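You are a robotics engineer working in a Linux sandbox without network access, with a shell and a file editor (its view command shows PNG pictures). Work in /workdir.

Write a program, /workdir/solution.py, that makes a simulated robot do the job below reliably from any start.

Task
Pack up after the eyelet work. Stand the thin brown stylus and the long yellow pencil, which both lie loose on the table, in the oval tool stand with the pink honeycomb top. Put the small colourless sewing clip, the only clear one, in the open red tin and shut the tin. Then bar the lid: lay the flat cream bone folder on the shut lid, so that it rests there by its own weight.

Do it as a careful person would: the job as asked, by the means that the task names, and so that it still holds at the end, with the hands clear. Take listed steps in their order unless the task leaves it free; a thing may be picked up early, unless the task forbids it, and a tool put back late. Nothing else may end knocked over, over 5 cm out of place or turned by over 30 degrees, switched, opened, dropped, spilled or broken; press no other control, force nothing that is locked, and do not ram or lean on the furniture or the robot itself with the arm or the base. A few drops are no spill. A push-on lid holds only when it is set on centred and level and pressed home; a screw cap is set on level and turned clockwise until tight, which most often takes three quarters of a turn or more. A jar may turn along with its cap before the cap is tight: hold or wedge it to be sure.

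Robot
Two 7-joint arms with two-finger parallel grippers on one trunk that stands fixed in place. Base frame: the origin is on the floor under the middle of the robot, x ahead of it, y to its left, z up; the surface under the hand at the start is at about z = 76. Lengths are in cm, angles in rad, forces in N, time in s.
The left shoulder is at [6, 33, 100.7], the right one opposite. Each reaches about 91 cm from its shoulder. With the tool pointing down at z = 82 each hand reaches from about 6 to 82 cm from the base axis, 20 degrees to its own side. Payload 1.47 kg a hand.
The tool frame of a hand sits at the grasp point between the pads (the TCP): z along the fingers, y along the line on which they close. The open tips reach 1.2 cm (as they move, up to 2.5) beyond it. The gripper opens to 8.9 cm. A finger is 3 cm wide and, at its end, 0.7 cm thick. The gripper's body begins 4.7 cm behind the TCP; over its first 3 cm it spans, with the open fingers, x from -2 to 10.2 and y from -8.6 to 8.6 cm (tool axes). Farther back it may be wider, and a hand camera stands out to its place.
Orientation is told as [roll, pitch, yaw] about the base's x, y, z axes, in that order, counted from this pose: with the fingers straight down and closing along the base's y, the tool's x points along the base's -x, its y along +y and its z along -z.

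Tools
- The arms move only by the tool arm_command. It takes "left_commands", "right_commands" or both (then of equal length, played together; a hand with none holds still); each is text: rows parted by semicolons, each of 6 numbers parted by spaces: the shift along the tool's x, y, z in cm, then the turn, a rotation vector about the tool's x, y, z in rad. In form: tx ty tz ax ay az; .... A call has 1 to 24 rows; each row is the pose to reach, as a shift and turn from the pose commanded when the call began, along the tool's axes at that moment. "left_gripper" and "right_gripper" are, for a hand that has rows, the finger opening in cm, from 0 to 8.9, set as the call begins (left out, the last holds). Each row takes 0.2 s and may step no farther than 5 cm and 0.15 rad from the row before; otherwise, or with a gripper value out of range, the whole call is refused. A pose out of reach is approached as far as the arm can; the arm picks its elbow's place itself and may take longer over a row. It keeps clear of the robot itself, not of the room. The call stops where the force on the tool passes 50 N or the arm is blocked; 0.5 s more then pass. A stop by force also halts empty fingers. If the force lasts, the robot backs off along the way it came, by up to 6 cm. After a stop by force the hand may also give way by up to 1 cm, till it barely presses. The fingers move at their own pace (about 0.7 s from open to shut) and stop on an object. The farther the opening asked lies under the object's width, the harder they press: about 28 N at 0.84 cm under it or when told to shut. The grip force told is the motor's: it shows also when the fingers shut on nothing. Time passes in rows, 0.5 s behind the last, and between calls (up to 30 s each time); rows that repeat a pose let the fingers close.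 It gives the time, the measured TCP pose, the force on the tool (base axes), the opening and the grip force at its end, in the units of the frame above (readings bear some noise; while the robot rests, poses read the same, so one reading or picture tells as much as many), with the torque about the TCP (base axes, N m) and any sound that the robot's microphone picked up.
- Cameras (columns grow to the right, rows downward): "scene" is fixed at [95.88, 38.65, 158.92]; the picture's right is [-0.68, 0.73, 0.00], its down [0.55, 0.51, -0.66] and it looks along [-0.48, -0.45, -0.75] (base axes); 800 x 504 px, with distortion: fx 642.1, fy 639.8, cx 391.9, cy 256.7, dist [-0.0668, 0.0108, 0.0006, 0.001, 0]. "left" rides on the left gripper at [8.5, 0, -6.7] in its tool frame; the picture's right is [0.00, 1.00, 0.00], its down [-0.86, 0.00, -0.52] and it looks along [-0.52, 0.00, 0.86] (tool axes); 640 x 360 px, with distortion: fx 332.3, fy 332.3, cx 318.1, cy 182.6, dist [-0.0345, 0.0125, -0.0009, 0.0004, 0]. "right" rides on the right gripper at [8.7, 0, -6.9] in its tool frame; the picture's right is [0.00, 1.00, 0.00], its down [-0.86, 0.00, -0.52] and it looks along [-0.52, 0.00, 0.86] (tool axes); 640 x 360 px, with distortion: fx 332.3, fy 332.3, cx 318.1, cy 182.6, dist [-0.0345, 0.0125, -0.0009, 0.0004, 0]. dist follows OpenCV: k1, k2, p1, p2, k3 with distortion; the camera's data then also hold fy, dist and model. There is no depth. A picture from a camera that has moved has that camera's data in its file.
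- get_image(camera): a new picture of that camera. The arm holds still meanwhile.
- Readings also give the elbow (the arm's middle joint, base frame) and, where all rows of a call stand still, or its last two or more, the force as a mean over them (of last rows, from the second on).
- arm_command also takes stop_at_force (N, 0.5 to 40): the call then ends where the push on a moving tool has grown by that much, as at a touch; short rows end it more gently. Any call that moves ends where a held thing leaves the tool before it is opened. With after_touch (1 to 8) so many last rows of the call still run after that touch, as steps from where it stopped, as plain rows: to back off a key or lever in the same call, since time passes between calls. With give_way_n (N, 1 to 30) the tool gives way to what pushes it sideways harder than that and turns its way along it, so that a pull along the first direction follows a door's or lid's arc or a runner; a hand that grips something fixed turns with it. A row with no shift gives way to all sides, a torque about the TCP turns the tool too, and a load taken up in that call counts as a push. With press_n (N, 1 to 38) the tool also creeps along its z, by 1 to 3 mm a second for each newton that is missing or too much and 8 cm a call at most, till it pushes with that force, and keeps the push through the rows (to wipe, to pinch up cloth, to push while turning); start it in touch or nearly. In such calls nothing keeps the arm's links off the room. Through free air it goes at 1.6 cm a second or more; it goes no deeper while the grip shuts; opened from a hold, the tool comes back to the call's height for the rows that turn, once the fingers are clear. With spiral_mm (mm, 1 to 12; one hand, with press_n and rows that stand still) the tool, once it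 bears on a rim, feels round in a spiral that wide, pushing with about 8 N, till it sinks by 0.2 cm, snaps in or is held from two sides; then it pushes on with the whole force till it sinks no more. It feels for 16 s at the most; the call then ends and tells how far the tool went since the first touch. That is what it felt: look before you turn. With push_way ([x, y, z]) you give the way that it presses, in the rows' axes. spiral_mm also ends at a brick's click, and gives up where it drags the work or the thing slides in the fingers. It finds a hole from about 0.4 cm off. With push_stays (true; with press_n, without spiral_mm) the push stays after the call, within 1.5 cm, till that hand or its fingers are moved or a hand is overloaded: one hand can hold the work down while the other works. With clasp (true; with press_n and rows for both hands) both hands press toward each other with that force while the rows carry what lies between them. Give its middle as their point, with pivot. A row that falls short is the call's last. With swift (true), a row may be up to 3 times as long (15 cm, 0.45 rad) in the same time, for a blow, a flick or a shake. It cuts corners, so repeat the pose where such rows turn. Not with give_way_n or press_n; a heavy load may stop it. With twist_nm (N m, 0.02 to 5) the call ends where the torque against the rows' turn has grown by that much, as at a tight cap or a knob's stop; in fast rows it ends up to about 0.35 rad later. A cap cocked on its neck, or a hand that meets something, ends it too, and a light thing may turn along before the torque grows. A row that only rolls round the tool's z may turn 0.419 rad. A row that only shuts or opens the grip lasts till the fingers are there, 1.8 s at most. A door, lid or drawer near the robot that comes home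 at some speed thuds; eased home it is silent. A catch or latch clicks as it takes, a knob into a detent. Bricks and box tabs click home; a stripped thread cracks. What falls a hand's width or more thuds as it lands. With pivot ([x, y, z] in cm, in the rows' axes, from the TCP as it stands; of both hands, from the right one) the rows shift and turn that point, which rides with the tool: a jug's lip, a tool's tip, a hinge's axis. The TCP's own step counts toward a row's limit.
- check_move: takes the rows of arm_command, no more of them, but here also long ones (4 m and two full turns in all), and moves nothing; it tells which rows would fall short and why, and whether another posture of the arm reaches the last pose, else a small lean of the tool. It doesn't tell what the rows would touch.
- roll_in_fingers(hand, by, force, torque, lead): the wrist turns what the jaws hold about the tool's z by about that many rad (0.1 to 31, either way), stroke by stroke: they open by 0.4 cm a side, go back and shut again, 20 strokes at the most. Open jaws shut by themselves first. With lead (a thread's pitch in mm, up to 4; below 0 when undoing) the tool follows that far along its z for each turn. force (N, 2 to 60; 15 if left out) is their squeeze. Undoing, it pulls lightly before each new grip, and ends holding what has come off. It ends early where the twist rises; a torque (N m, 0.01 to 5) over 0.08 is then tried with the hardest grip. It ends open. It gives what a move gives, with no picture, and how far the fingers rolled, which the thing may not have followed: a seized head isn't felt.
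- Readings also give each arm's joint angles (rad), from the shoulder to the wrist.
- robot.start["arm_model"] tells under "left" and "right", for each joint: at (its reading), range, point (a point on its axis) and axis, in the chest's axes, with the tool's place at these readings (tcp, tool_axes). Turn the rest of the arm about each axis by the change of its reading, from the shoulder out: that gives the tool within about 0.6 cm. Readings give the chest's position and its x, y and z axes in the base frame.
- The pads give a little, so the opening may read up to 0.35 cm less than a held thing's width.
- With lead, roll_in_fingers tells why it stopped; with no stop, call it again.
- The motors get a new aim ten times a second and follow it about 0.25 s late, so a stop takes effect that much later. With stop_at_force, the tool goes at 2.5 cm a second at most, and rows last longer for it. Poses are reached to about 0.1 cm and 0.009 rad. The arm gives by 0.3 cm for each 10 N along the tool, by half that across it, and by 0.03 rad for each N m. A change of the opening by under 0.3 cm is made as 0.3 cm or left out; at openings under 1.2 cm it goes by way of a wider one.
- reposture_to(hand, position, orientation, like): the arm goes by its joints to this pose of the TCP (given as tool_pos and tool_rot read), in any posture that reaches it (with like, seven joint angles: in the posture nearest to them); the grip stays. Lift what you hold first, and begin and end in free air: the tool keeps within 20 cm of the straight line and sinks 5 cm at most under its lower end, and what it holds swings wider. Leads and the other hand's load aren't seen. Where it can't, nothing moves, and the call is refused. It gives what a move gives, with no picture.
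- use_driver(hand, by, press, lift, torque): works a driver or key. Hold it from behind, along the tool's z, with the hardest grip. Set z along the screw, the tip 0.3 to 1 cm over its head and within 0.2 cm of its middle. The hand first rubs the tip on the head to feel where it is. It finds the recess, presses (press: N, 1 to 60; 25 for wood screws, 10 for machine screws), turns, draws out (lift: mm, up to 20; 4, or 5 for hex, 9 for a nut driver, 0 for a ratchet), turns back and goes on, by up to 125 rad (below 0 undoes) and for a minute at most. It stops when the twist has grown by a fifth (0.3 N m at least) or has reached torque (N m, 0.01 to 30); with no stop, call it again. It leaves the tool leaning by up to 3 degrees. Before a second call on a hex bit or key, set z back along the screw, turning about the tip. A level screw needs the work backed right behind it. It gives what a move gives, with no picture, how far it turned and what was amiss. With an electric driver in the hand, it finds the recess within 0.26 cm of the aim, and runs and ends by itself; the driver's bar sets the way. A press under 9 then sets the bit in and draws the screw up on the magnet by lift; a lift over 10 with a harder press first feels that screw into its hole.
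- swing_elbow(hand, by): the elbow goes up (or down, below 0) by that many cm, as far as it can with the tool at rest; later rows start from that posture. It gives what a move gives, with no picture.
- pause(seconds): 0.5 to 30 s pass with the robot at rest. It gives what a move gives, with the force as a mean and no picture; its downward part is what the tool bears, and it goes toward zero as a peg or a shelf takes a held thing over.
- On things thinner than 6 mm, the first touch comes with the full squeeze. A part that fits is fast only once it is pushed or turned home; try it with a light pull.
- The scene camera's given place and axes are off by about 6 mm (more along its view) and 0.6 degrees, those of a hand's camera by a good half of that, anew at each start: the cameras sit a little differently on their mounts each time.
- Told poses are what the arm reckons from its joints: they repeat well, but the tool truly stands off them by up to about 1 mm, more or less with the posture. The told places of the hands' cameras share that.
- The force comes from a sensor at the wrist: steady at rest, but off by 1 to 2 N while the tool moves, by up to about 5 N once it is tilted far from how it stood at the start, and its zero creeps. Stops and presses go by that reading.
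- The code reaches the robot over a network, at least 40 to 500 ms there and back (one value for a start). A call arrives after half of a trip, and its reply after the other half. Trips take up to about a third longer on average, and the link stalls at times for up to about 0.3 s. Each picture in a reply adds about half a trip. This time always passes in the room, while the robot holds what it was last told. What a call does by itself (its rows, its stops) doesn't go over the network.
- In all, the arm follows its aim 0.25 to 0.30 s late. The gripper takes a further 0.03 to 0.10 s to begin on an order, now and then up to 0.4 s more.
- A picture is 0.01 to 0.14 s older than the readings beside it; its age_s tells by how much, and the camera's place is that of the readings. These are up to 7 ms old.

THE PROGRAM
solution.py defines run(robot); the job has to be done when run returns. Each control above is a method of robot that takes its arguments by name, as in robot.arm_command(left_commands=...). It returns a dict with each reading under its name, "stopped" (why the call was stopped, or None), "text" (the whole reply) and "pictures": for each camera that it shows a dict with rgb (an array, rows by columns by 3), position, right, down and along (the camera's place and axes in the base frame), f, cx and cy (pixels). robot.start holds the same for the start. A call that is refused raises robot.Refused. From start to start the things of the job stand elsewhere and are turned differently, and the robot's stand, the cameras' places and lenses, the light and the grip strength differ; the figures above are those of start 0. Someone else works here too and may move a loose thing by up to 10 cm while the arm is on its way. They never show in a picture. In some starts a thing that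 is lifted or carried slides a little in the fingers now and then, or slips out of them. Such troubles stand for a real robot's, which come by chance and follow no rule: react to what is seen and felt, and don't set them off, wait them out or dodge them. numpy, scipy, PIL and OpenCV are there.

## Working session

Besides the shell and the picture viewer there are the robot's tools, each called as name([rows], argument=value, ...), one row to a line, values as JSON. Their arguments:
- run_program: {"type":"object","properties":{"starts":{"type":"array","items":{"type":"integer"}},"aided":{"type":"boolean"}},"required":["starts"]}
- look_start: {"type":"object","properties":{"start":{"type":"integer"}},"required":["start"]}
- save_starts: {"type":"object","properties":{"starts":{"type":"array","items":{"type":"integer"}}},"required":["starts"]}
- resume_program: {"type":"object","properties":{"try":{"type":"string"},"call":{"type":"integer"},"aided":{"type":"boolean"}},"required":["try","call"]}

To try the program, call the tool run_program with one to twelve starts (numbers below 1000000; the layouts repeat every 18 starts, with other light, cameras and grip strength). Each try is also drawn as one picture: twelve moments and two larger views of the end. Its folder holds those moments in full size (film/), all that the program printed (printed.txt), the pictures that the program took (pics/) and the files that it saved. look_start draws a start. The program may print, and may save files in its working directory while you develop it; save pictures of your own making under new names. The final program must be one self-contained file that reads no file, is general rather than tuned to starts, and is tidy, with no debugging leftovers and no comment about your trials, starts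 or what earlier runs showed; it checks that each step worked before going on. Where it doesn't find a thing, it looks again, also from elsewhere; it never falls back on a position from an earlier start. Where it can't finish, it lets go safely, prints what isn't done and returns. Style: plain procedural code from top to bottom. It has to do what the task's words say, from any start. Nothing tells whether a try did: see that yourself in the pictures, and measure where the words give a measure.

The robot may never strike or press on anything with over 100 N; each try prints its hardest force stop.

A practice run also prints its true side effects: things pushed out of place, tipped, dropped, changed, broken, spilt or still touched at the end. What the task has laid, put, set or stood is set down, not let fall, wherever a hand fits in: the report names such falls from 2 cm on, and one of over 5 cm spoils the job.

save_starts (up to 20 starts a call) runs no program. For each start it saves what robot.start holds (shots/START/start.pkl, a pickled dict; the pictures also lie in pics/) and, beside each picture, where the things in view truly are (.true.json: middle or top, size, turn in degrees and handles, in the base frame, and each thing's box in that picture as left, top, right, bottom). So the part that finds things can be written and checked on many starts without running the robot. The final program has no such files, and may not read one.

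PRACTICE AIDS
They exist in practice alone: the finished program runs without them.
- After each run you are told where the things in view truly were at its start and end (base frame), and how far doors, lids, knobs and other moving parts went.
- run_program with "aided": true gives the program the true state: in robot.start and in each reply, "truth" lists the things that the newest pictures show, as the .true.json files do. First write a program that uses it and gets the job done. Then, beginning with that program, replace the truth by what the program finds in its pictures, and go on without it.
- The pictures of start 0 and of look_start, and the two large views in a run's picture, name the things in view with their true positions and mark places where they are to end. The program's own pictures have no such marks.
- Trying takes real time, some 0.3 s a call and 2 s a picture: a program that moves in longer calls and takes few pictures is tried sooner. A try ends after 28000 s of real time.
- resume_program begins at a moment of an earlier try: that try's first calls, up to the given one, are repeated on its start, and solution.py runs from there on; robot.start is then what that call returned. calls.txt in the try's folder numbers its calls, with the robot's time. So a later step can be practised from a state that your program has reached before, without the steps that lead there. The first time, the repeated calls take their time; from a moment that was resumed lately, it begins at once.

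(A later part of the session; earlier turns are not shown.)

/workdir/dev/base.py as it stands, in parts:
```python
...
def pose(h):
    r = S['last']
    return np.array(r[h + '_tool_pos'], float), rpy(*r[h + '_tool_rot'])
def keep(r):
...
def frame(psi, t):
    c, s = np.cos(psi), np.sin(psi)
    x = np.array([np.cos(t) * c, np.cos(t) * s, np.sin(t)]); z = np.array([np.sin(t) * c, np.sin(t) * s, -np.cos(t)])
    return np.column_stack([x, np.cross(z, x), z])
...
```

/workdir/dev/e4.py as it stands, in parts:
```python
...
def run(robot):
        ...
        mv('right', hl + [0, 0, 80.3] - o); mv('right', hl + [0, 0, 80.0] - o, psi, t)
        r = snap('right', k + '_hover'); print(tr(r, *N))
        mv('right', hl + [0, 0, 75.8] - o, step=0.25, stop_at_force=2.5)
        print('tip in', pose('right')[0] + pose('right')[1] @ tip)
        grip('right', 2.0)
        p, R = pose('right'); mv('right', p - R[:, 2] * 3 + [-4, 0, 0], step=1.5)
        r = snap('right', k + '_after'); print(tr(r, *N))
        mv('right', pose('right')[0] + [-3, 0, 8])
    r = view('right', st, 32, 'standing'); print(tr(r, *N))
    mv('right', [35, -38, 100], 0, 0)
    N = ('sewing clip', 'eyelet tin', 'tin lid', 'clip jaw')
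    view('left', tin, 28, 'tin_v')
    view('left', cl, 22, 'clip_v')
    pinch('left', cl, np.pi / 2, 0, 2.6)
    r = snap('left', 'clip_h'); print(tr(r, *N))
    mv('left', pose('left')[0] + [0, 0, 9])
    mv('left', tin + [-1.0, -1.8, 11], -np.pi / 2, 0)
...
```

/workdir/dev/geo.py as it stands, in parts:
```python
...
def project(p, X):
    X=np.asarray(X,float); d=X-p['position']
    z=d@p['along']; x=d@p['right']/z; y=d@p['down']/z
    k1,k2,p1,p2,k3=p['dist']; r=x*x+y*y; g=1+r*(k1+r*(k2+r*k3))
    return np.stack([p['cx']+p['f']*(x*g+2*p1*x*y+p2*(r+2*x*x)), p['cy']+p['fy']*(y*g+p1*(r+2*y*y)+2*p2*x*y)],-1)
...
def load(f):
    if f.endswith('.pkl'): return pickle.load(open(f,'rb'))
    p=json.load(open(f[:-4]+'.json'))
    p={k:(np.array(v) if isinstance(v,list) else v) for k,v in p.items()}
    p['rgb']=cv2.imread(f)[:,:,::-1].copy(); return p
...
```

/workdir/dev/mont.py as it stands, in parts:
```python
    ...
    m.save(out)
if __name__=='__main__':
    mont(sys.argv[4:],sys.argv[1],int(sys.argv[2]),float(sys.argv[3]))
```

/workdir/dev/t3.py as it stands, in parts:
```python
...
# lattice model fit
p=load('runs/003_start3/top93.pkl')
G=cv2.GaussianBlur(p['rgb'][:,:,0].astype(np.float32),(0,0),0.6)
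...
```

View /workdir/dev/a.png

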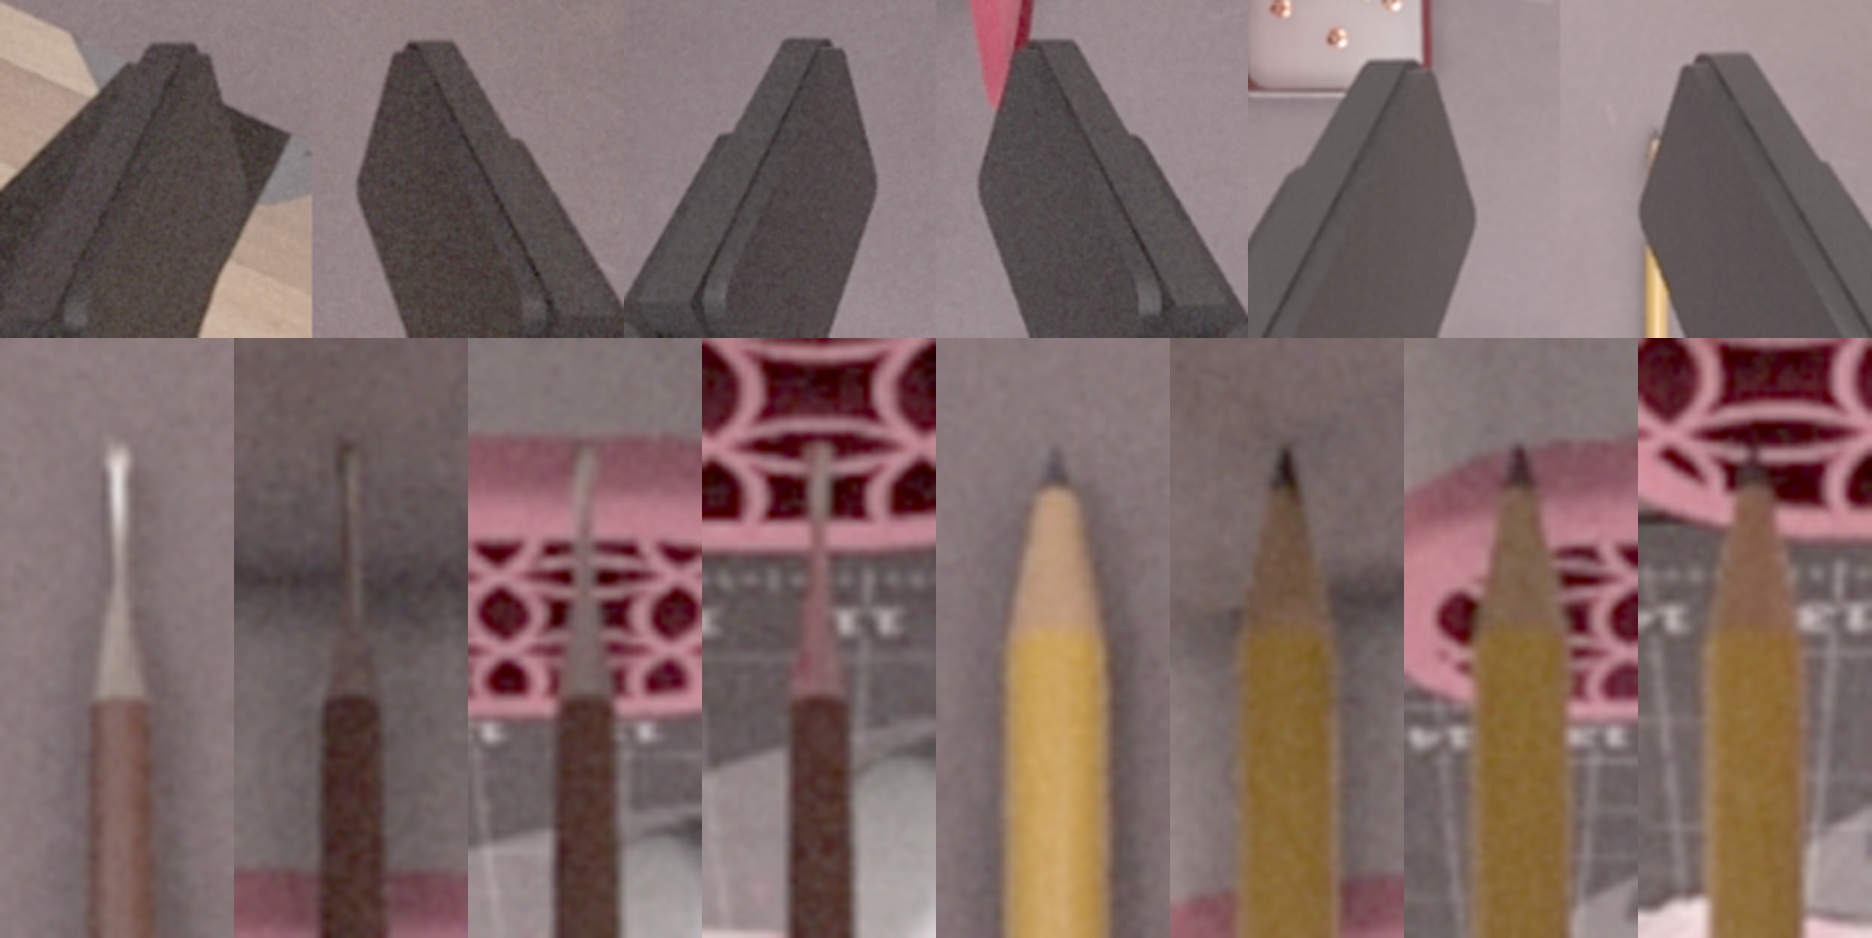

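```bash
cd /workdir; mkdir -p src; cat > src/a_head.py <<'E'
"""Pack up after the eyelet work: stylus and pencil into the stand, clip into the tin, lid shut, folder on the lid.

Lengths are in cm and angles in rad. A thing's place is (x, y, yaw) on the table. A hand's pose is
(x, y, z, spin, lean x, lean y): spin is the side on which its camera stands, lean is the way in
which the fingers point, with the angle from the vertical as its length.
"""
import cv2
import numpy as np
from scipy import ndimage, optimize
from scipy.spatial.transform import Rotation

TABLE = 76.0
STAND_TOP, STAND_FLOOR = TABLE + 3.4, TABLE + 0.4
TIN_FLOOR, TIN_RIM, TIN_TOP = TABLE + 0.1, TABLE + 1.0, TABLE + 1.15
HINGE, LID_LENGTH, LID_OPEN = 3.7, 7.5, np.radians(115)
HOLES = [(0.4 + 1.8 * k, 0.3) for k in (-2, -1, 0, 1)]        # the whole diamond holes, in the stand's axes
RODS = {"stylus": {"length": 13.0, "cone": 2.1, "width": 0.56, "grip": 8.5},
        "pencil": {"length": 15.0, "cone": 1.6, "width": 0.72, "grip": 8.8}}
SHOULDER = {"left": np.array([6.0, 33.0, 100.7]), "right": np.array([6.0, -33.0, 100.7])}
CAMERA = np.array([8.6, 0.0, -6.8])                           # in the tool's axes
VIEW = np.array([-0.52, 0.0, 0.854])
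FINGER_END, FINGER_HALF, OPEN = 2.5, 1.5, 8.9
AREA = np.array([[18.0, -62.0], [100.0, 62.0]])               # the part of the room that is searched and mapped
CELL = 0.5


class Trouble(Exception):
    """A step didn't go as it should; it is begun again from a new look."""

E
cat > src/b_vision.py <<'E'

# ---------------------------------------------------------------- geometry

def heading(angle):
    return np.array([np.cos(angle), np.sin(angle)])


def wrap(angle):
    return (angle + np.pi) % (2 * np.pi) - np.pi


def on_thing(place, along, across, z):
    """Points given in a thing's own axes, in the base frame."""
    along, across, z = np.broadcast_arrays(along, across, z)
    c, s = heading(place[2])
    return np.stack([place[0] + along * c - across * s, place[1] + along * s + across * c, z], -1)


def in_thing(place, xy):
    d = np.asarray(xy)[..., :2] - place[:2]
    return d @ heading(place[2]), d @ heading(place[2] + np.pi / 2)


def outline(along, across, length, width, corner):
    """Signed distance from a rounded rectangle, negative inside."""
    u, v = np.abs(along) - length / 2 + corner, np.abs(across) - width / 2 + corner
    return np.hypot(np.maximum(u, 0), np.maximum(v, 0)) + np.minimum(np.maximum(u, v), 0) - corner


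def grid(half_along, half_across, step):
    n, m = round(half_along / step), round(half_across / step)
    return np.meshgrid(np.arange(-n, n + 1) * step, np.arange(-m, m + 1) * step, indexing="ij")


def ramp(value, low, high):
    return np.clip((value - low) / (high - low), 0, 1)


def improve(score, start, steps):
    """Climbs from start to the nearest top of score."""
    start = np.array(start, float)
    simplex = np.vstack([start, start + np.diag(steps)])
    best = optimize.minimize(lambda q: -score(q), start, method="Nelder-Mead",
                             options={"initial_simplex": simplex, "xatol": 2e-3, "fatol": 1e-4, "maxfev": 400})
    return best.x, -best.fun


# ---------------------------------------------------------------- pictures

def project(pic, points):
    """Pixels of points in the base frame; what lies far outside the view lands far outside the picture."""
    d = np.asarray(points, float) - pic["position"]
    depth = np.maximum(d @ pic["along"], 0.1)
    x, y = np.clip(d @ pic["right"] / depth, -2, 2), np.clip(d @ pic["down"] / depth, -2, 2)
    k1, k2, p1, p2, k3 = pic["dist"]
    r = x * x + y * y
    gain = 1 + r * (k1 + r * (k2 + r * k3))
    return np.stack([pic["cx"] + pic["f"] * (x * gain + 2 * p1 * x * y + p2 * (r + 2 * x * x)),
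                     pic["cy"] + pic["fy"] * (y * gain + p1 * (r + 2 * y * y) + 2 * p2 * x * y)], -1)


def at_height(pic, pixel, z):
    """The point at height z that a pixel shows."""
    matrix = np.array([[pic["f"], 0, pic["cx"]], [0, pic["fy"], pic["cy"]], [0, 0, 1]])
    x, y = cv2.undistortPoints(np.array([[pixel]], float), matrix, np.array(pic["dist"], float)).ravel()
    ray = x * pic["right"] + y * pic["down"] + pic["along"]
    return pic["position"] + ray * (z - pic["position"][2]) / ray[2]


def sample(image, pixels):
    return ndimage.map_coordinates(image, [pixels[..., 1], pixels[..., 0]], output=np.float32, order=1)


def log_colours(rgb):
    return np.log(cv2.GaussianBlur(rgb.astype(np.float32), (0, 0), 0.6) + 4)


def prepare(raw, table_colour, offset, tcp, axes, opening):
    """A hand's picture with its camera put right, its colours told against the table's, and its fingers masked."""
    pic = dict(raw, position=raw["position"] + axes @ offset)
    r, g, b = np.moveaxis(log_colours(raw["rgb"]) - table_colour, -1, 0)
    pic.update(light=g, blue=b, red=r - g, yellow=g - b)
    seen = np.ones(g.shape, np.uint8)
    end = np.interp(opening, [3, 5, OPEN], [FINGER_END, 2.3, 1.25]) + 0.2
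    for side in (-1, 1):
        corners = [(x, side * (opening / 2 + y), z) for x in (-1.7, 1.7)
                   for y, z in ((-0.1, end), (1.0, end), (-0.1, end - 5.5), (3.0, end - 5.5))]
        cv2.fillConvexPoly(seen, cv2.convexHull(project(pic, tcp + np.array(corners) @ axes.T).astype(np.int32)), 0)
    pic["seen"] = seen.astype(np.float32)
    return pic


def camera_offset(shots):
    """How far a hand's camera sits off its told place, from the outline of the open fingers; and how sure that is.

    The fingers are dark and stay put, so the brightest of several pictures shows them best.
    """
    raw, tcp, axes, opening = shots[-1]
    bright = np.max([log_colours(shot[0]["rgb"]).mean(2) for shot in shots], 0)
    edges = FINGER_EDGES
    t = np.linspace(0, 1, 10)[:, None]
    lines = [(np.array(a) + t * np.subtract(b, a) + [0, opening / 2, 0]) * [1, side, 1] for side in (-1, 1) for a, b in edges]
    points = tcp + np.array(lines) @ axes.T
    way = np.diff(project(raw, points[:, [0, -1]]), axis=1)
    out = way[..., ::-1] * [1, -1] / np.linalg.norm(way, axis=-1, keepdims=True) * np.repeat([1, -1], len(edges))[:, None, None]

    def contrast(offset, reach):
        pixels = project(raw, points - axes @ offset)
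        return np.tanh((sample(bright, pixels + reach * out) - sample(bright, pixels - reach * out)) / 0.7).mean()

    offset = max(np.stack(np.meshgrid(*[np.arange(-0.9, 1, 0.3)] * 3), -1).reshape(-1, 3), key=lambda o: contrast(o, 6))
    for reach in (6, 3, 1):
        offset, _ = improve(lambda o: contrast(o, reach), offset, [0.03 * reach] * 3)
    return offset, contrast(offset, 2.5)


def top_view(pic, z, step, around=None, radius=None):
    """The picture laid out on the level plane at height z: rows run along x, columns along y."""
    low, high = AREA if around is None else (around[:2] - radius, around[:2] + radius)
    x, y = np.meshgrid(np.arange(low[0], high[0], step), np.arange(low[1], high[1], step), indexing="ij")
    pixels = project(pic, np.stack([x, y, np.full_like(x, z)], -1))
    view = {key: sample(pic[key], pixels) for key in ("light", "red", "yellow", "seen")}
    view.update(low=low, step=step, seen=view["seen"] > 0.99)
    return view


def disc(width, step):
    size = int(width / step) // 2 * 2 + 1
    return cv2.getStructuringElement(cv2.MORPH_ELLIPSE, (size, size))


def narrow(view, values, width):
    """By how much the values stand out as something narrower than width."""
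    values = cv2.GaussianBlur(values, (0, 0), 0.6)
    return values - cv2.morphologyEx(np.where(view["seen"], values, np.float32(9)), cv2.MORPH_OPEN, disc(width, view["step"]))


# ---------------------------------------------------------------- what the things look like
# Each look is a list of (clue, zone, weight): the mean of a clue (0 to 1) over a zone in the thing's axes.

def rod_zones(clue, name):
    body, width = RODS[name]["length"] - RODS[name]["cone"], RODS[name]["width"]
    return [(clue, lambda a, b: outline(a, b, body, width, 0.1) < -0.05, 1),
            (clue, lambda a, b: np.abs(outline(a, b, body, width, 0.1) - 0.55) < 0.25, -1)]


def pencil_look(v):
    return rod_zones(ramp(narrow(v, v["yellow"], 1.8), 0.1, 0.5) * ramp(v["yellow"], 0.35, 0.6), "pencil")


def stylus_look(v):
    brown = ramp(narrow(v, v["red"] + v["yellow"], 1.5), 0.06, 0.24) * ramp(v["light"], 0.15, -0.1)
    return rod_zones(brown * ramp(v["red"], 0.6, 0.45) * ramp(v["yellow"], 0.4, 0.25) * ramp(v["yellow"], -0.08, 0.02), "stylus")


def clip_look(v):
    pale = ramp(narrow(v, v["light"], 2.2), 0.1, 0.35)
    clear = pale * ramp(np.abs(v["red"] + 0.09), 0.2, 0.11) * ramp(np.abs(v["yellow"] + 0.03), 0.16, 0.09)
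    return [(clear, lambda a, b: outline(a, b, 2.7, 1.0, 0.1) < 0, 1),
            (pale, lambda a, b: np.abs(outline(a, b, 2.7, 1.0, 0.1) - 0.45) < 0.3, -1.5)]


def folder_edge(along, across):
    """Signed distance from the folder's outline; its pointed end lies towards +along."""
    half = 0.9 * np.sqrt(np.clip(1 - (np.maximum(along - 4.6, 0) / 2.75) ** 2, 0, 1))
    return np.maximum(outline(along, across, 14.5, 1.8, 0.6), np.abs(across) - half)


def folder_look(v):
    bright = ramp(v["light"], 0.25, 0.55)
    cream = bright * ramp(v["yellow"], 0.0, 0.06) * ramp(v["yellow"], 0.3, 0.22) * ramp(v["red"], 0.1, 0.02)
    return [(cream, lambda a, b: folder_edge(a, b) < -0.05, 1),
            (bright, lambda a, b: np.abs(folder_edge(a, b) - 0.35) < 0.25, -1)]


def tin_edge(along, across):
    """Signed distance from the tin's rim; its hinge lies towards +along."""
    return outline(along, across, 7.25, 6.35, 0.8)


def open_tin_look(v):
    pale = ramp(v["light"], -0.15, 0.45) * ramp(v["red"], 0.25, 0.05)
    red = ramp(v["red"], 0.4, 0.7)
    return [(pale, lambda a, b: tin_edge(a, b) < -0.3, 0.7),
            (pale, lambda a, b: np.abs(tin_edge(a, b) - 0.6) < 0.35, -0.7),
            (red, lambda a, b: (np.abs(a - 4.4) < 0.5) & (np.abs(b) < 2.3), 0.6),
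            (red, lambda a, b: tin_edge(a, b) < -0.3, -1),
            (red, lambda a, b: (np.abs(tin_edge(a, b) - 1.0) < 0.4) & (a < 2), -0.6)]


def shut_tin_look(v):
    red = ramp(v["red"], 0.25, 0.45)
    return [(red, lambda a, b: np.abs(tin_edge(a, b) + 0.15) < 0.22, 1),
            (red, lambda a, b: np.abs(tin_edge(a, b) + 0.9) < 0.3, -0.7),
            (red, lambda a, b: np.abs(tin_edge(a, b) - 0.6) < 0.3, -0.7)]


def stand_edge(along, across):
    return outline(along, across, 10.3, 5.3, 2.65)


def stand_look(v):
    rosy = ramp(v["red"], 0.08, 0.2)
    pink = rosy * ramp(v["light"], -0.1, 0.2)
    return [(pink, lambda a, b: np.abs(stand_edge(a, b) + 0.33) < 0.25, 1),
            (ramp(v["light"], 0.2, -0.3) * rosy, lambda a, b: stand_edge(a, b) < -0.8, 0.5),
            (pink, lambda a, b: stand_edge(a, b) < -0.8, -0.5),
            (rosy, lambda a, b: np.abs(stand_edge(a, b) - 0.6) < 0.3, -0.7)]


# name: look, height of what is seen, half size, angles to try, least score, distance for a close look
LOOKS = {"stylus": (stylus_look, TABLE + 0.3, 6.5, np.arange(0, 180, 3), 0.4, 22),
         "pencil": (pencil_look, TABLE + 0.35, 7.7, np.arange(0, 180, 3), 0.45, 23),
         "clip": (clip_look, TABLE + 0.55, 2.3, np.arange(0, 180, 12), 0.5, 20),
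         "folder": (folder_look, TABLE + 0.7, 8.0, np.arange(0, 360, 5), 0.45, 27),
         "open tin": (open_tin_look, TABLE + 0.6, 6.2, np.arange(0, 360, 8), 0.55, 24),
         "shut tin": (shut_tin_look, TIN_TOP, 5.8, np.arange(0, 180, 6), 0.4, 24),
         "stand": (stand_look, STAND_TOP, 6.3, np.arange(0, 180, 6), 0.55, 24)}


def match(pic, name, around=None, radius=None, z=None):
    """The place (x, y, yaw) at which the picture looks most like the thing, and the score of that."""
    look, height, half, angles = LOOKS[name][:4]
    z = height if z is None else z
    view = top_view(pic, z, 0.15, around, None if around is None else radius + half)
    parts = [(np.float32(clue * view["seen"]), zone, weight) for clue, zone, weight in look(view)]
    x, y = grid(half, half, view["step"])
    rim = 0 if around is None else len(x) // 2
    best, place = -9, None
    for yaw in np.radians(angles):
        a, b = in_thing(np.array([0, 0, yaw]), np.stack([x, y], -1))
        total = sum(cv2.filter2D(clue, -1, np.float32(zone(a, b) * weight / zone(a, b).sum()), borderType=cv2.BORDER_CONSTANT)
                    for clue, zone, weight in parts)
        _, top, _, (column, row) = cv2.minMaxLoc(total[rim:len(total) - rim, rim:total.shape[1] - rim])
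        if top > best:
            best, place = top, np.append(view["low"] + (np.array([row, column]) + rim) * view["step"], yaw)

    view = top_view(pic, z, 0.06, place, half + 2.5)
    a, b = grid(half, half, 0.09)
    parts = [(cv2.GaussianBlur(np.float32(clue * view["seen"]), (0, 0), 1), a[zone(a, b)], b[zone(a, b)], weight)
             for clue, zone, weight in look(view)]

    def score(q):
        return sum(weight * sample(clue, (on_thing(q, a, b, 0)[:, 1::-1] - view["low"][::-1]) / view["step"]).mean()
                   for clue, a, b, weight in parts)

    return improve(score, place, [0.15, 0.15, 0.04])


def rod_point(pic, name, body):
    """From the place of a rod's body: the rod's middle with the yaw towards its point, or None if the ends look alike."""
    rod, z = RODS[name], LOOKS[name][1]
    half, step = (rod["length"] - rod["cone"]) / 2, 0.05
    along = np.arange(half - 5, half + 5, step)
    kernel = np.r_[np.full(30, -1 / 30), np.full(16, 1 / 16), np.zeros(14)]
    ends = []
    for yaw in (body[2], body[2] + np.pi):
        place = np.append(body[:2], yaw)
        pixels = project(pic, on_thing(place, along[:, None], np.array([-0.75, -0.05, 0.05, 0.75]), z))
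        blue = sample(pic["blue"], pixels)
        middle = blue[:, 1:3].mean(1)
        ridge = np.median([middle - blue[:, 0], middle - blue[:, 3], 0 * middle], 0) * (sample(pic["seen"], pixels).min(1) > 0.99)
        steps = ndimage.correlate1d(np.clip(ridge, -0.3, 0.4), kernel, mode="constant")
        k = 40 + np.argmax(steps[40:-30])
        ends.append((ridge[k + 2:k + 16].mean(), on_thing(place, along[k] + rod["cone"] - rod["length"] / 2, 0, 0), yaw))
    (other, _, _), (shine, middle, yaw) = sorted(ends, key=lambda end: end[0])
    return np.append(middle[:2], wrap(yaw)) if shine > max(other, 0) + 0.06 else None


def lattice(along, across):
    """Brightness of the stand's top: a solid rim round a lattice of overlapping rings."""
    u, v = (along - HOLES[0][0] + 0.9) % 1.8 - 0.9, (across - HOLES[0][1] + 0.9) % 1.8 - 0.9
    rib = np.min([np.abs(np.hypot(u - i, v - j) - 1.275) for i, j in ((1.8, 0), (-1.8, 0), (0, 1.8), (0, -1.8))], 0)
    return np.maximum(ramp(rib, 0.15, 0.01), ramp(stand_edge(along, across), -0.72, -0.58))


def fit_lattice(pic, place):
    """The stand's exact place near the given one, the height at which the picture shows its top, and the fit's score."""
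    a, b = grid(5.2, 2.7, 0.07)
    keep = (stand_edge(a, b) < -0.3) & (sample(pic["seen"], project(pic, on_thing(place, a, b, STAND_TOP))) > 0.99)
    if keep.sum() < 2500:
        return place, STAND_TOP, 0.0
    a, b = a[keep], b[keep]
    model = lattice(a, b) - lattice(a, b).mean()
    model /= np.linalg.norm(model)
    image = np.exp(pic["light"])
    sight = (np.append(place[:2], STAND_TOP) - pic["position"]) / (STAND_TOP - pic["position"][2])

    def slid(q):
        return np.append(q[:2] + sight[:2] * q[3], q[2])

    def score(q):
        values = sample(image, project(pic, on_thing(slid(q), a, b, STAND_TOP + q[3])))
        return values @ model / (np.linalg.norm(values - values.mean()) + 1e-6)

    shifts = np.stack(grid(0.9, 0.9, 0.15), -1).reshape(-1, 2)
    best, fit = improve(score, max((np.r_[place[:2] + d, place[2], 0] for d in shifts), key=score), [0.08, 0.08, 0.02, 0.15])
    return slid(best), STAND_TOP + best[3], fit


def fit_rim(pic, place):
    """The open tin's exact place, from the thin bright line of its rim."""
    view = top_view(pic, TIN_RIM, 0.04, place, 6.5)
    line = cv2.GaussianBlur(np.float32(ramp(narrow(view, view["light"], 0.45), 0.03, 0.4) * view["seen"]), (0, 0), 1.5)
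    a, b = grid(4, 3.5, 0.04)
    keep = (np.abs(tin_edge(a, b)) < 0.03) & (a < 3.2)

    def score(q):
        return sample(line, (on_thing(q, a[keep], b[keep], 0)[:, 1::-1] - view["low"][::-1]) / view["step"]).mean()

    shifts = np.stack(grid(0.6, 0.6, 0.1), -1).reshape(-1, 2)
    return improve(score, max((place + [dx, dy, turn] for dx, dy in shifts for turn in (-0.06, 0, 0.06)), key=score), [0.05, 0.05, 0.02])


def recognise(pic, name, around=None, radius=None, z=None):
    """The thing's place and the score of the match, or None if the picture doesn't show it."""
    place, score = match(pic, name, around, radius, z)
    if score < LOOKS[name][4]:
        return None
    if name in RODS:
        place = rod_point(pic, name, place)
    elif name == "stand":
        place, _, fit = max((fit_lattice(pic, place + [0, 0, turn]) for turn in (0, np.pi)), key=lambda f: f[2])
        place = place if fit > 0.6 else None
    elif name == "open tin":
        exact, fit = fit_rim(pic, place)
        place = exact if fit > 0.25 else place
    return None if place is None else (place, score)

E
cat > dev/t4.py <<'E'
import sys; sys.path.insert(0,'dev')
from geo import load
import json,pickle,time
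exec(open('src/a_head.py').read()+open('src/b_vision.py').read())
np.set_printoptions(precision=3,suppress=True,linewidth=170)
R0=np.diag([-1.,1,-1])
def shot(p,h,last=None):
    l=last or p['last']; return p,np.array(l[h+'_tool_pos']),Rotation.from_euler('xyz',l[h+'_tool_rot']).as_matrix()@R0,l[h+'_width']
def E(q):
    xo,yo,zo,xt,zt,zp,xf,dy=q
    return [((xo,yo,-0.5),(xo,yo,0.8)),((xt,0.6,zt),(xt,0.3,zt)),((0.9,0,zp),(-0.9,0,zp)),((xf,dy,0.6),(xf,dy,-1.0))]
if __name__=='__main__':
    data=[]
    for f,h,c in [('runs/003_start3/top93.pkl','right',(50,-18)),('runs/003_start3/top93b.pkl','right',(50,-18)),('runs/003_start3/top93c.pkl','right',(50,-18)),('runs/002_start0/stand_obl.pkl','right',(60,-8)),('runs/005_start0/standing.pkl','right',(60,-8)),('runs/005_start0/emb_hover.pkl','right',(60,-8)),('runs/005_start0/pen_hover.pkl','right',(60,-8)),('runs/002_start0/tin_obl.pkl','left',(60,-8))]:
        p,tcp,ax,w=shot(load(f),h); tc=np.median(log_colours(p['rgb']).reshape(-1,3),0)
        pic=prepare(p,tc,np.zeros(3),tcp,ax,w)
        pl,z,fit=fit_lattice(pic,np.array([c[0],c[1],np.pi/2]))
        off=ax.T@(np.array([c[0],c[1],79.4])-np.append(pl[:2],z))
        print(f,pl,z,fit,'offset',off)
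        data.append((p,tcp,ax,w,off))
    # finger outline with known offsets
    o3=np.mean([d[4] for d in data[:3]],0); o0=np.mean([data[i][4] for i in (3,5,6)],0)
    sets=[([shot(load(f'runs/003_start3/{n}.pkl'),'right') for n in('top93','top93b','top110')],o3),([shot(load(f'runs/005_start0/{n}.pkl'),'right') for n in('pen_v','pen_v2','standing')],o0)]
    B=[np.max([log_colours(s[0]['rgb']).mean(2) for s in sh],0) for sh,_ in sets]
    def sc(q,reach):
        tot=0
        for (sh,off),bright in zip(sets,B):
            raw,tcp,axes,opening=sh[-1]; edges=E(q); t=np.linspace(0,1,10)[:,None]
            lines=[(np.array(a)+t*np.subtract(b,a)+[0,opening/2,0])*[1,side,1] for side in(-1,1) for a,b in edges]
            points=tcp+np.array(lines)@axes.T; way=np.diff(project(raw,points[:,[0,-1]]),axis=1)
            out=way[...,::-1]*[1,-1]/np.linalg.norm(way,axis=-1,keepdims=True)*np.repeat([1,-1],len(edges))[:,None,None]
            px=project(raw,points-axes@off); tot+=np.tanh((sample(bright,px+reach*out)-sample(bright,px-reach*out))/0.7).mean()
        return tot/2
    q=np.array([1.5,0.7,0,1.5,1.1,1.15,-1.4,0])
    for reach in(6,3,2,1,1): q,s=improve(lambda q:sc(np.r_[1.5,q[1],0,1.5,q[4:7],0],reach),q,[0.1]*8); print(reach,q,s)
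    FINGER_EDGES=E(np.r_[1.5,q[1],0,1.5,q[4:7],0].round(2)); print(FINGER_EDGES)
    for sh,off in sets: print(off,camera_offset(sh))
E
python3 dev/t4.py
```

```text
runs/003_start3/top93.pkl [ 49.927 -18.181   1.577] 79.56840561899998 0.9834442632397172 offset [-0.024 -0.182  0.181]
runs/003_start3/top93b.pkl [ 49.905 -18.248   1.578] 79.57648220209373 0.9809192516595873 offset [-0.008 -0.249  0.2  ]
runs/003_start3/top93c.pkl [ 49.952 -18.142   1.578] 79.6085324998353 0.9773976818389241 offset [-0.066 -0.141  0.204]
runs/002_start0/stand_obl.pkl [60.498 -7.951  1.575] 78.69497199033886 0.9759093875422776 offset [ 0.501 -0.047 -0.703]
runs/005_start0/standing.pkl [59.934 -8.079  1.574] 78.28210391945758 0.8963553741340101 offset [ 0.633 -0.048 -0.926]
runs/005_start0/emb_hover.pkl [60.742 -7.993  1.575] 79.22755077229994 0.9519141402517026 offset [ 0.402 -0.006 -0.647]
runs/005_start0/pen_hover.pkl [60.743 -7.922  1.575] 79.17788534725332 0.9127338585208252 offset [ 0.369 -0.078 -0.682]
runs/002_start0/tin_obl.pkl [60.817 -8.326  1.567] 78.1742439838904 0.9618825089449338 offset [ 0.82   0.321 -1.225]
6 [ 1.421  0.773  0.165  1.477  0.87   0.97  -1.492  0.341] 0.8913758397102356
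3 [ 1.489  0.813  0.128  1.477  0.874  0.886 -1.428  0.397] 0.7794523239135742
2 [ 1.609  0.803  0.113  1.499  0.822  0.88  -1.498  0.472] 0.6356551647186279
1 [ 1.651  0.762 -0.101  1.599  0.818  0.872 -1.262  0.444] 0.41248810291290283
1 [ 1.656  0.762 -0.096  1.604  0.818  0.872 -1.262  0.449] 0.4124881625175476
[((np.float64(1.5), np.float64(0.76), -0.5), (np.float64(1.5), np.float64(0.76), 0.8)), ((np.float64(1.5), 0.6, np.float64(0.82)), (np.float64(1.5), 0.3, np.float64(0.82))), ((0.9, 0, np.float64(0.87)), (-0.9, 0, np.float64(0.87))), ((np.float64(-1.26), np.float64(0.0), 0.6), (np.float64(-1.26), np.float64(0.0), -1.0))]
[-0.033 -0.19   0.195] (array([-0.087, -0.227,  0.167]), np.float32(0.82537925))
[ 0.424 -0.044 -0.678] (array([ 0.55 , -0.118, -0.748]), np.float32(0.9015177))
```

```bash
cd /workdir; cat > dev/t5.py <<'E'
exec(open('dev/t4.py').read().split("if __name__")[0])
from scipy.optimize import least_squares
def homog(pic,c):
    pl,z,fit=fit_lattice(pic,np.array([c[0],c[1],np.pi/2]))
    a,b=grid(5.2,2.7,0.05); k=(stand_edge(a,b)<-0.3)&(sample(pic['seen'],project(pic,on_thing(pl,a,b,z)))>0.99); a,b=a[k],b[k]
    m=lattice(a,b); m=m-m.mean(); m/=np.linalg.norm(m); img=np.exp(pic['light'])
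    def W(q,a,b):
        w=1+q[6]*a*0.02+q[7]*b*0.05
        return project(pic,on_thing(pl,(a+q[0]+q[2]*a*.2+q[3]*b*.4)/w,(b+q[1]+q[4]*a*.2+q[5]*b*.4)/w,z))
    def res(q):
        v=sample(img,W(q,a,b)).astype(float); v-=v.mean(); return v/np.linalg.norm(v)-m
    r=optimize.minimize(lambda q:(res(q)**2).sum(),np.zeros(8),method='Powell',options=dict(direc=np.eye(8)*0.02,xtol=1e-3))
    i=np.random.RandomState(0).choice(len(a),30)
    return on_thing(np.array([c[0],c[1],np.pi/2]),a[i],b[i],79.4),W(r.x,a[i],b[i]),fit
def cal(files,h,c):
    D=[]
    for f in files:
        p,tcp,ax,w=shot(load(f),h); pic=prepare(p,np.median(log_colours(p['rgb']).reshape(-1,3),0),np.zeros(3),tcp,ax,w)
        X,uv,fit=homog(pic,c)
        if fit>0.75: D.append((p,ax,X,uv))
    for nf in(6,7,9):
        def res(q):
            q=np.r_[q,np.zeros(9-len(q))];o=[]
            for p,ax,X,uv in D:
                Rr=Rotation.from_rotvec(ax@q[3:6]).as_matrix()
                pp=dict(p,position=p['position']+ax@q[:3],right=Rr@p['right'],down=Rr@p['down'],along=Rr@p['along'],f=p['f']*(1+q[6]),fy=p['fy']*(1+q[6]),cx=p['cx']+q[7],cy=p['cy']+q[8])
                o.append((project(pp,X)-uv).ravel())
            return np.concatenate(o)
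        r=least_squares(res,np.zeros(nf)); print(h,len(D),nf,r.x.round(4).tolist(),'rms px',np.sqrt((r.fun**2).mean()))
cal([f'runs/002_start0/{n}.pkl' for n in('stand_obl','stand_lo','stand_hi')]+[f'runs/005_start0/{n}.pkl' for n in('standing','emb_hover','pen_hover','survey','emb_before','pen_before','final','bf_h2')],'right',(60,-8))
cal([f'runs/003_start3/{n}.pkl' for n in('top110','top93','top93b','top93c','held2')]+['runs/004_start3/p_0.00_0.00.pkl'],'right',(50,-18))
E
python3 dev/t5.py; python3 -c "
import json
for s in range(18): print(s,[(lambda j:(j['f'],j['cx'],j['cy']))(json.load(open(f'/workdir/shots/{s}/pics/000_{h}.json'))) for h in ('left','right')])" | head -5
```

```text
right 10 6 [0.389, -0.0707, -0.5366, -0.0026, -0.0015, 0.0016] rms px 0.4131675751777538
right 10 7 [0.3534, -0.0582, -0.4652, -0.0021, -0.0018, 0.0018, -0.004] rms px 0.40799002791163375
right 10 9 [0.4352, -0.0585, -0.6304, 0.0038, -0.0239, 0.006, 0.0009, -2.4214, 7.713] rms px 0.3713379607041096
right 6 6 [-0.0873, -0.2229, 0.3039, -0.0063, -0.0012, 0.0037] rms px 0.6627367151670368
right 6 7 [-0.0493, -0.2233, 0.2313, -0.0063, -0.0008, 0.0037, 0.0057] rms px 0.6610004445279876
right 6 9 [-0.0874, -0.2228, 0.289, 0.0009, -0.0036, 0.0075, 0.0005, -2.8188, 0.9693] rms px 0.6490750693012441
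0 [(332.3, 318.1, 182.6), (332.3, 318.1, 182.6)]
1 [(332.3, 318.1, 182.6), (332.3, 318.1, 182.6)]
2 [(332.3, 318.1, 182.6), (332.3, 318.1, 182.6)]
3 [(332.3, 318.1, 182.6), (332.3, 318.1, 182.6)]
4 [(332.3, 318.1, 182.6), (332.3, 318.1, 182.6)]
```

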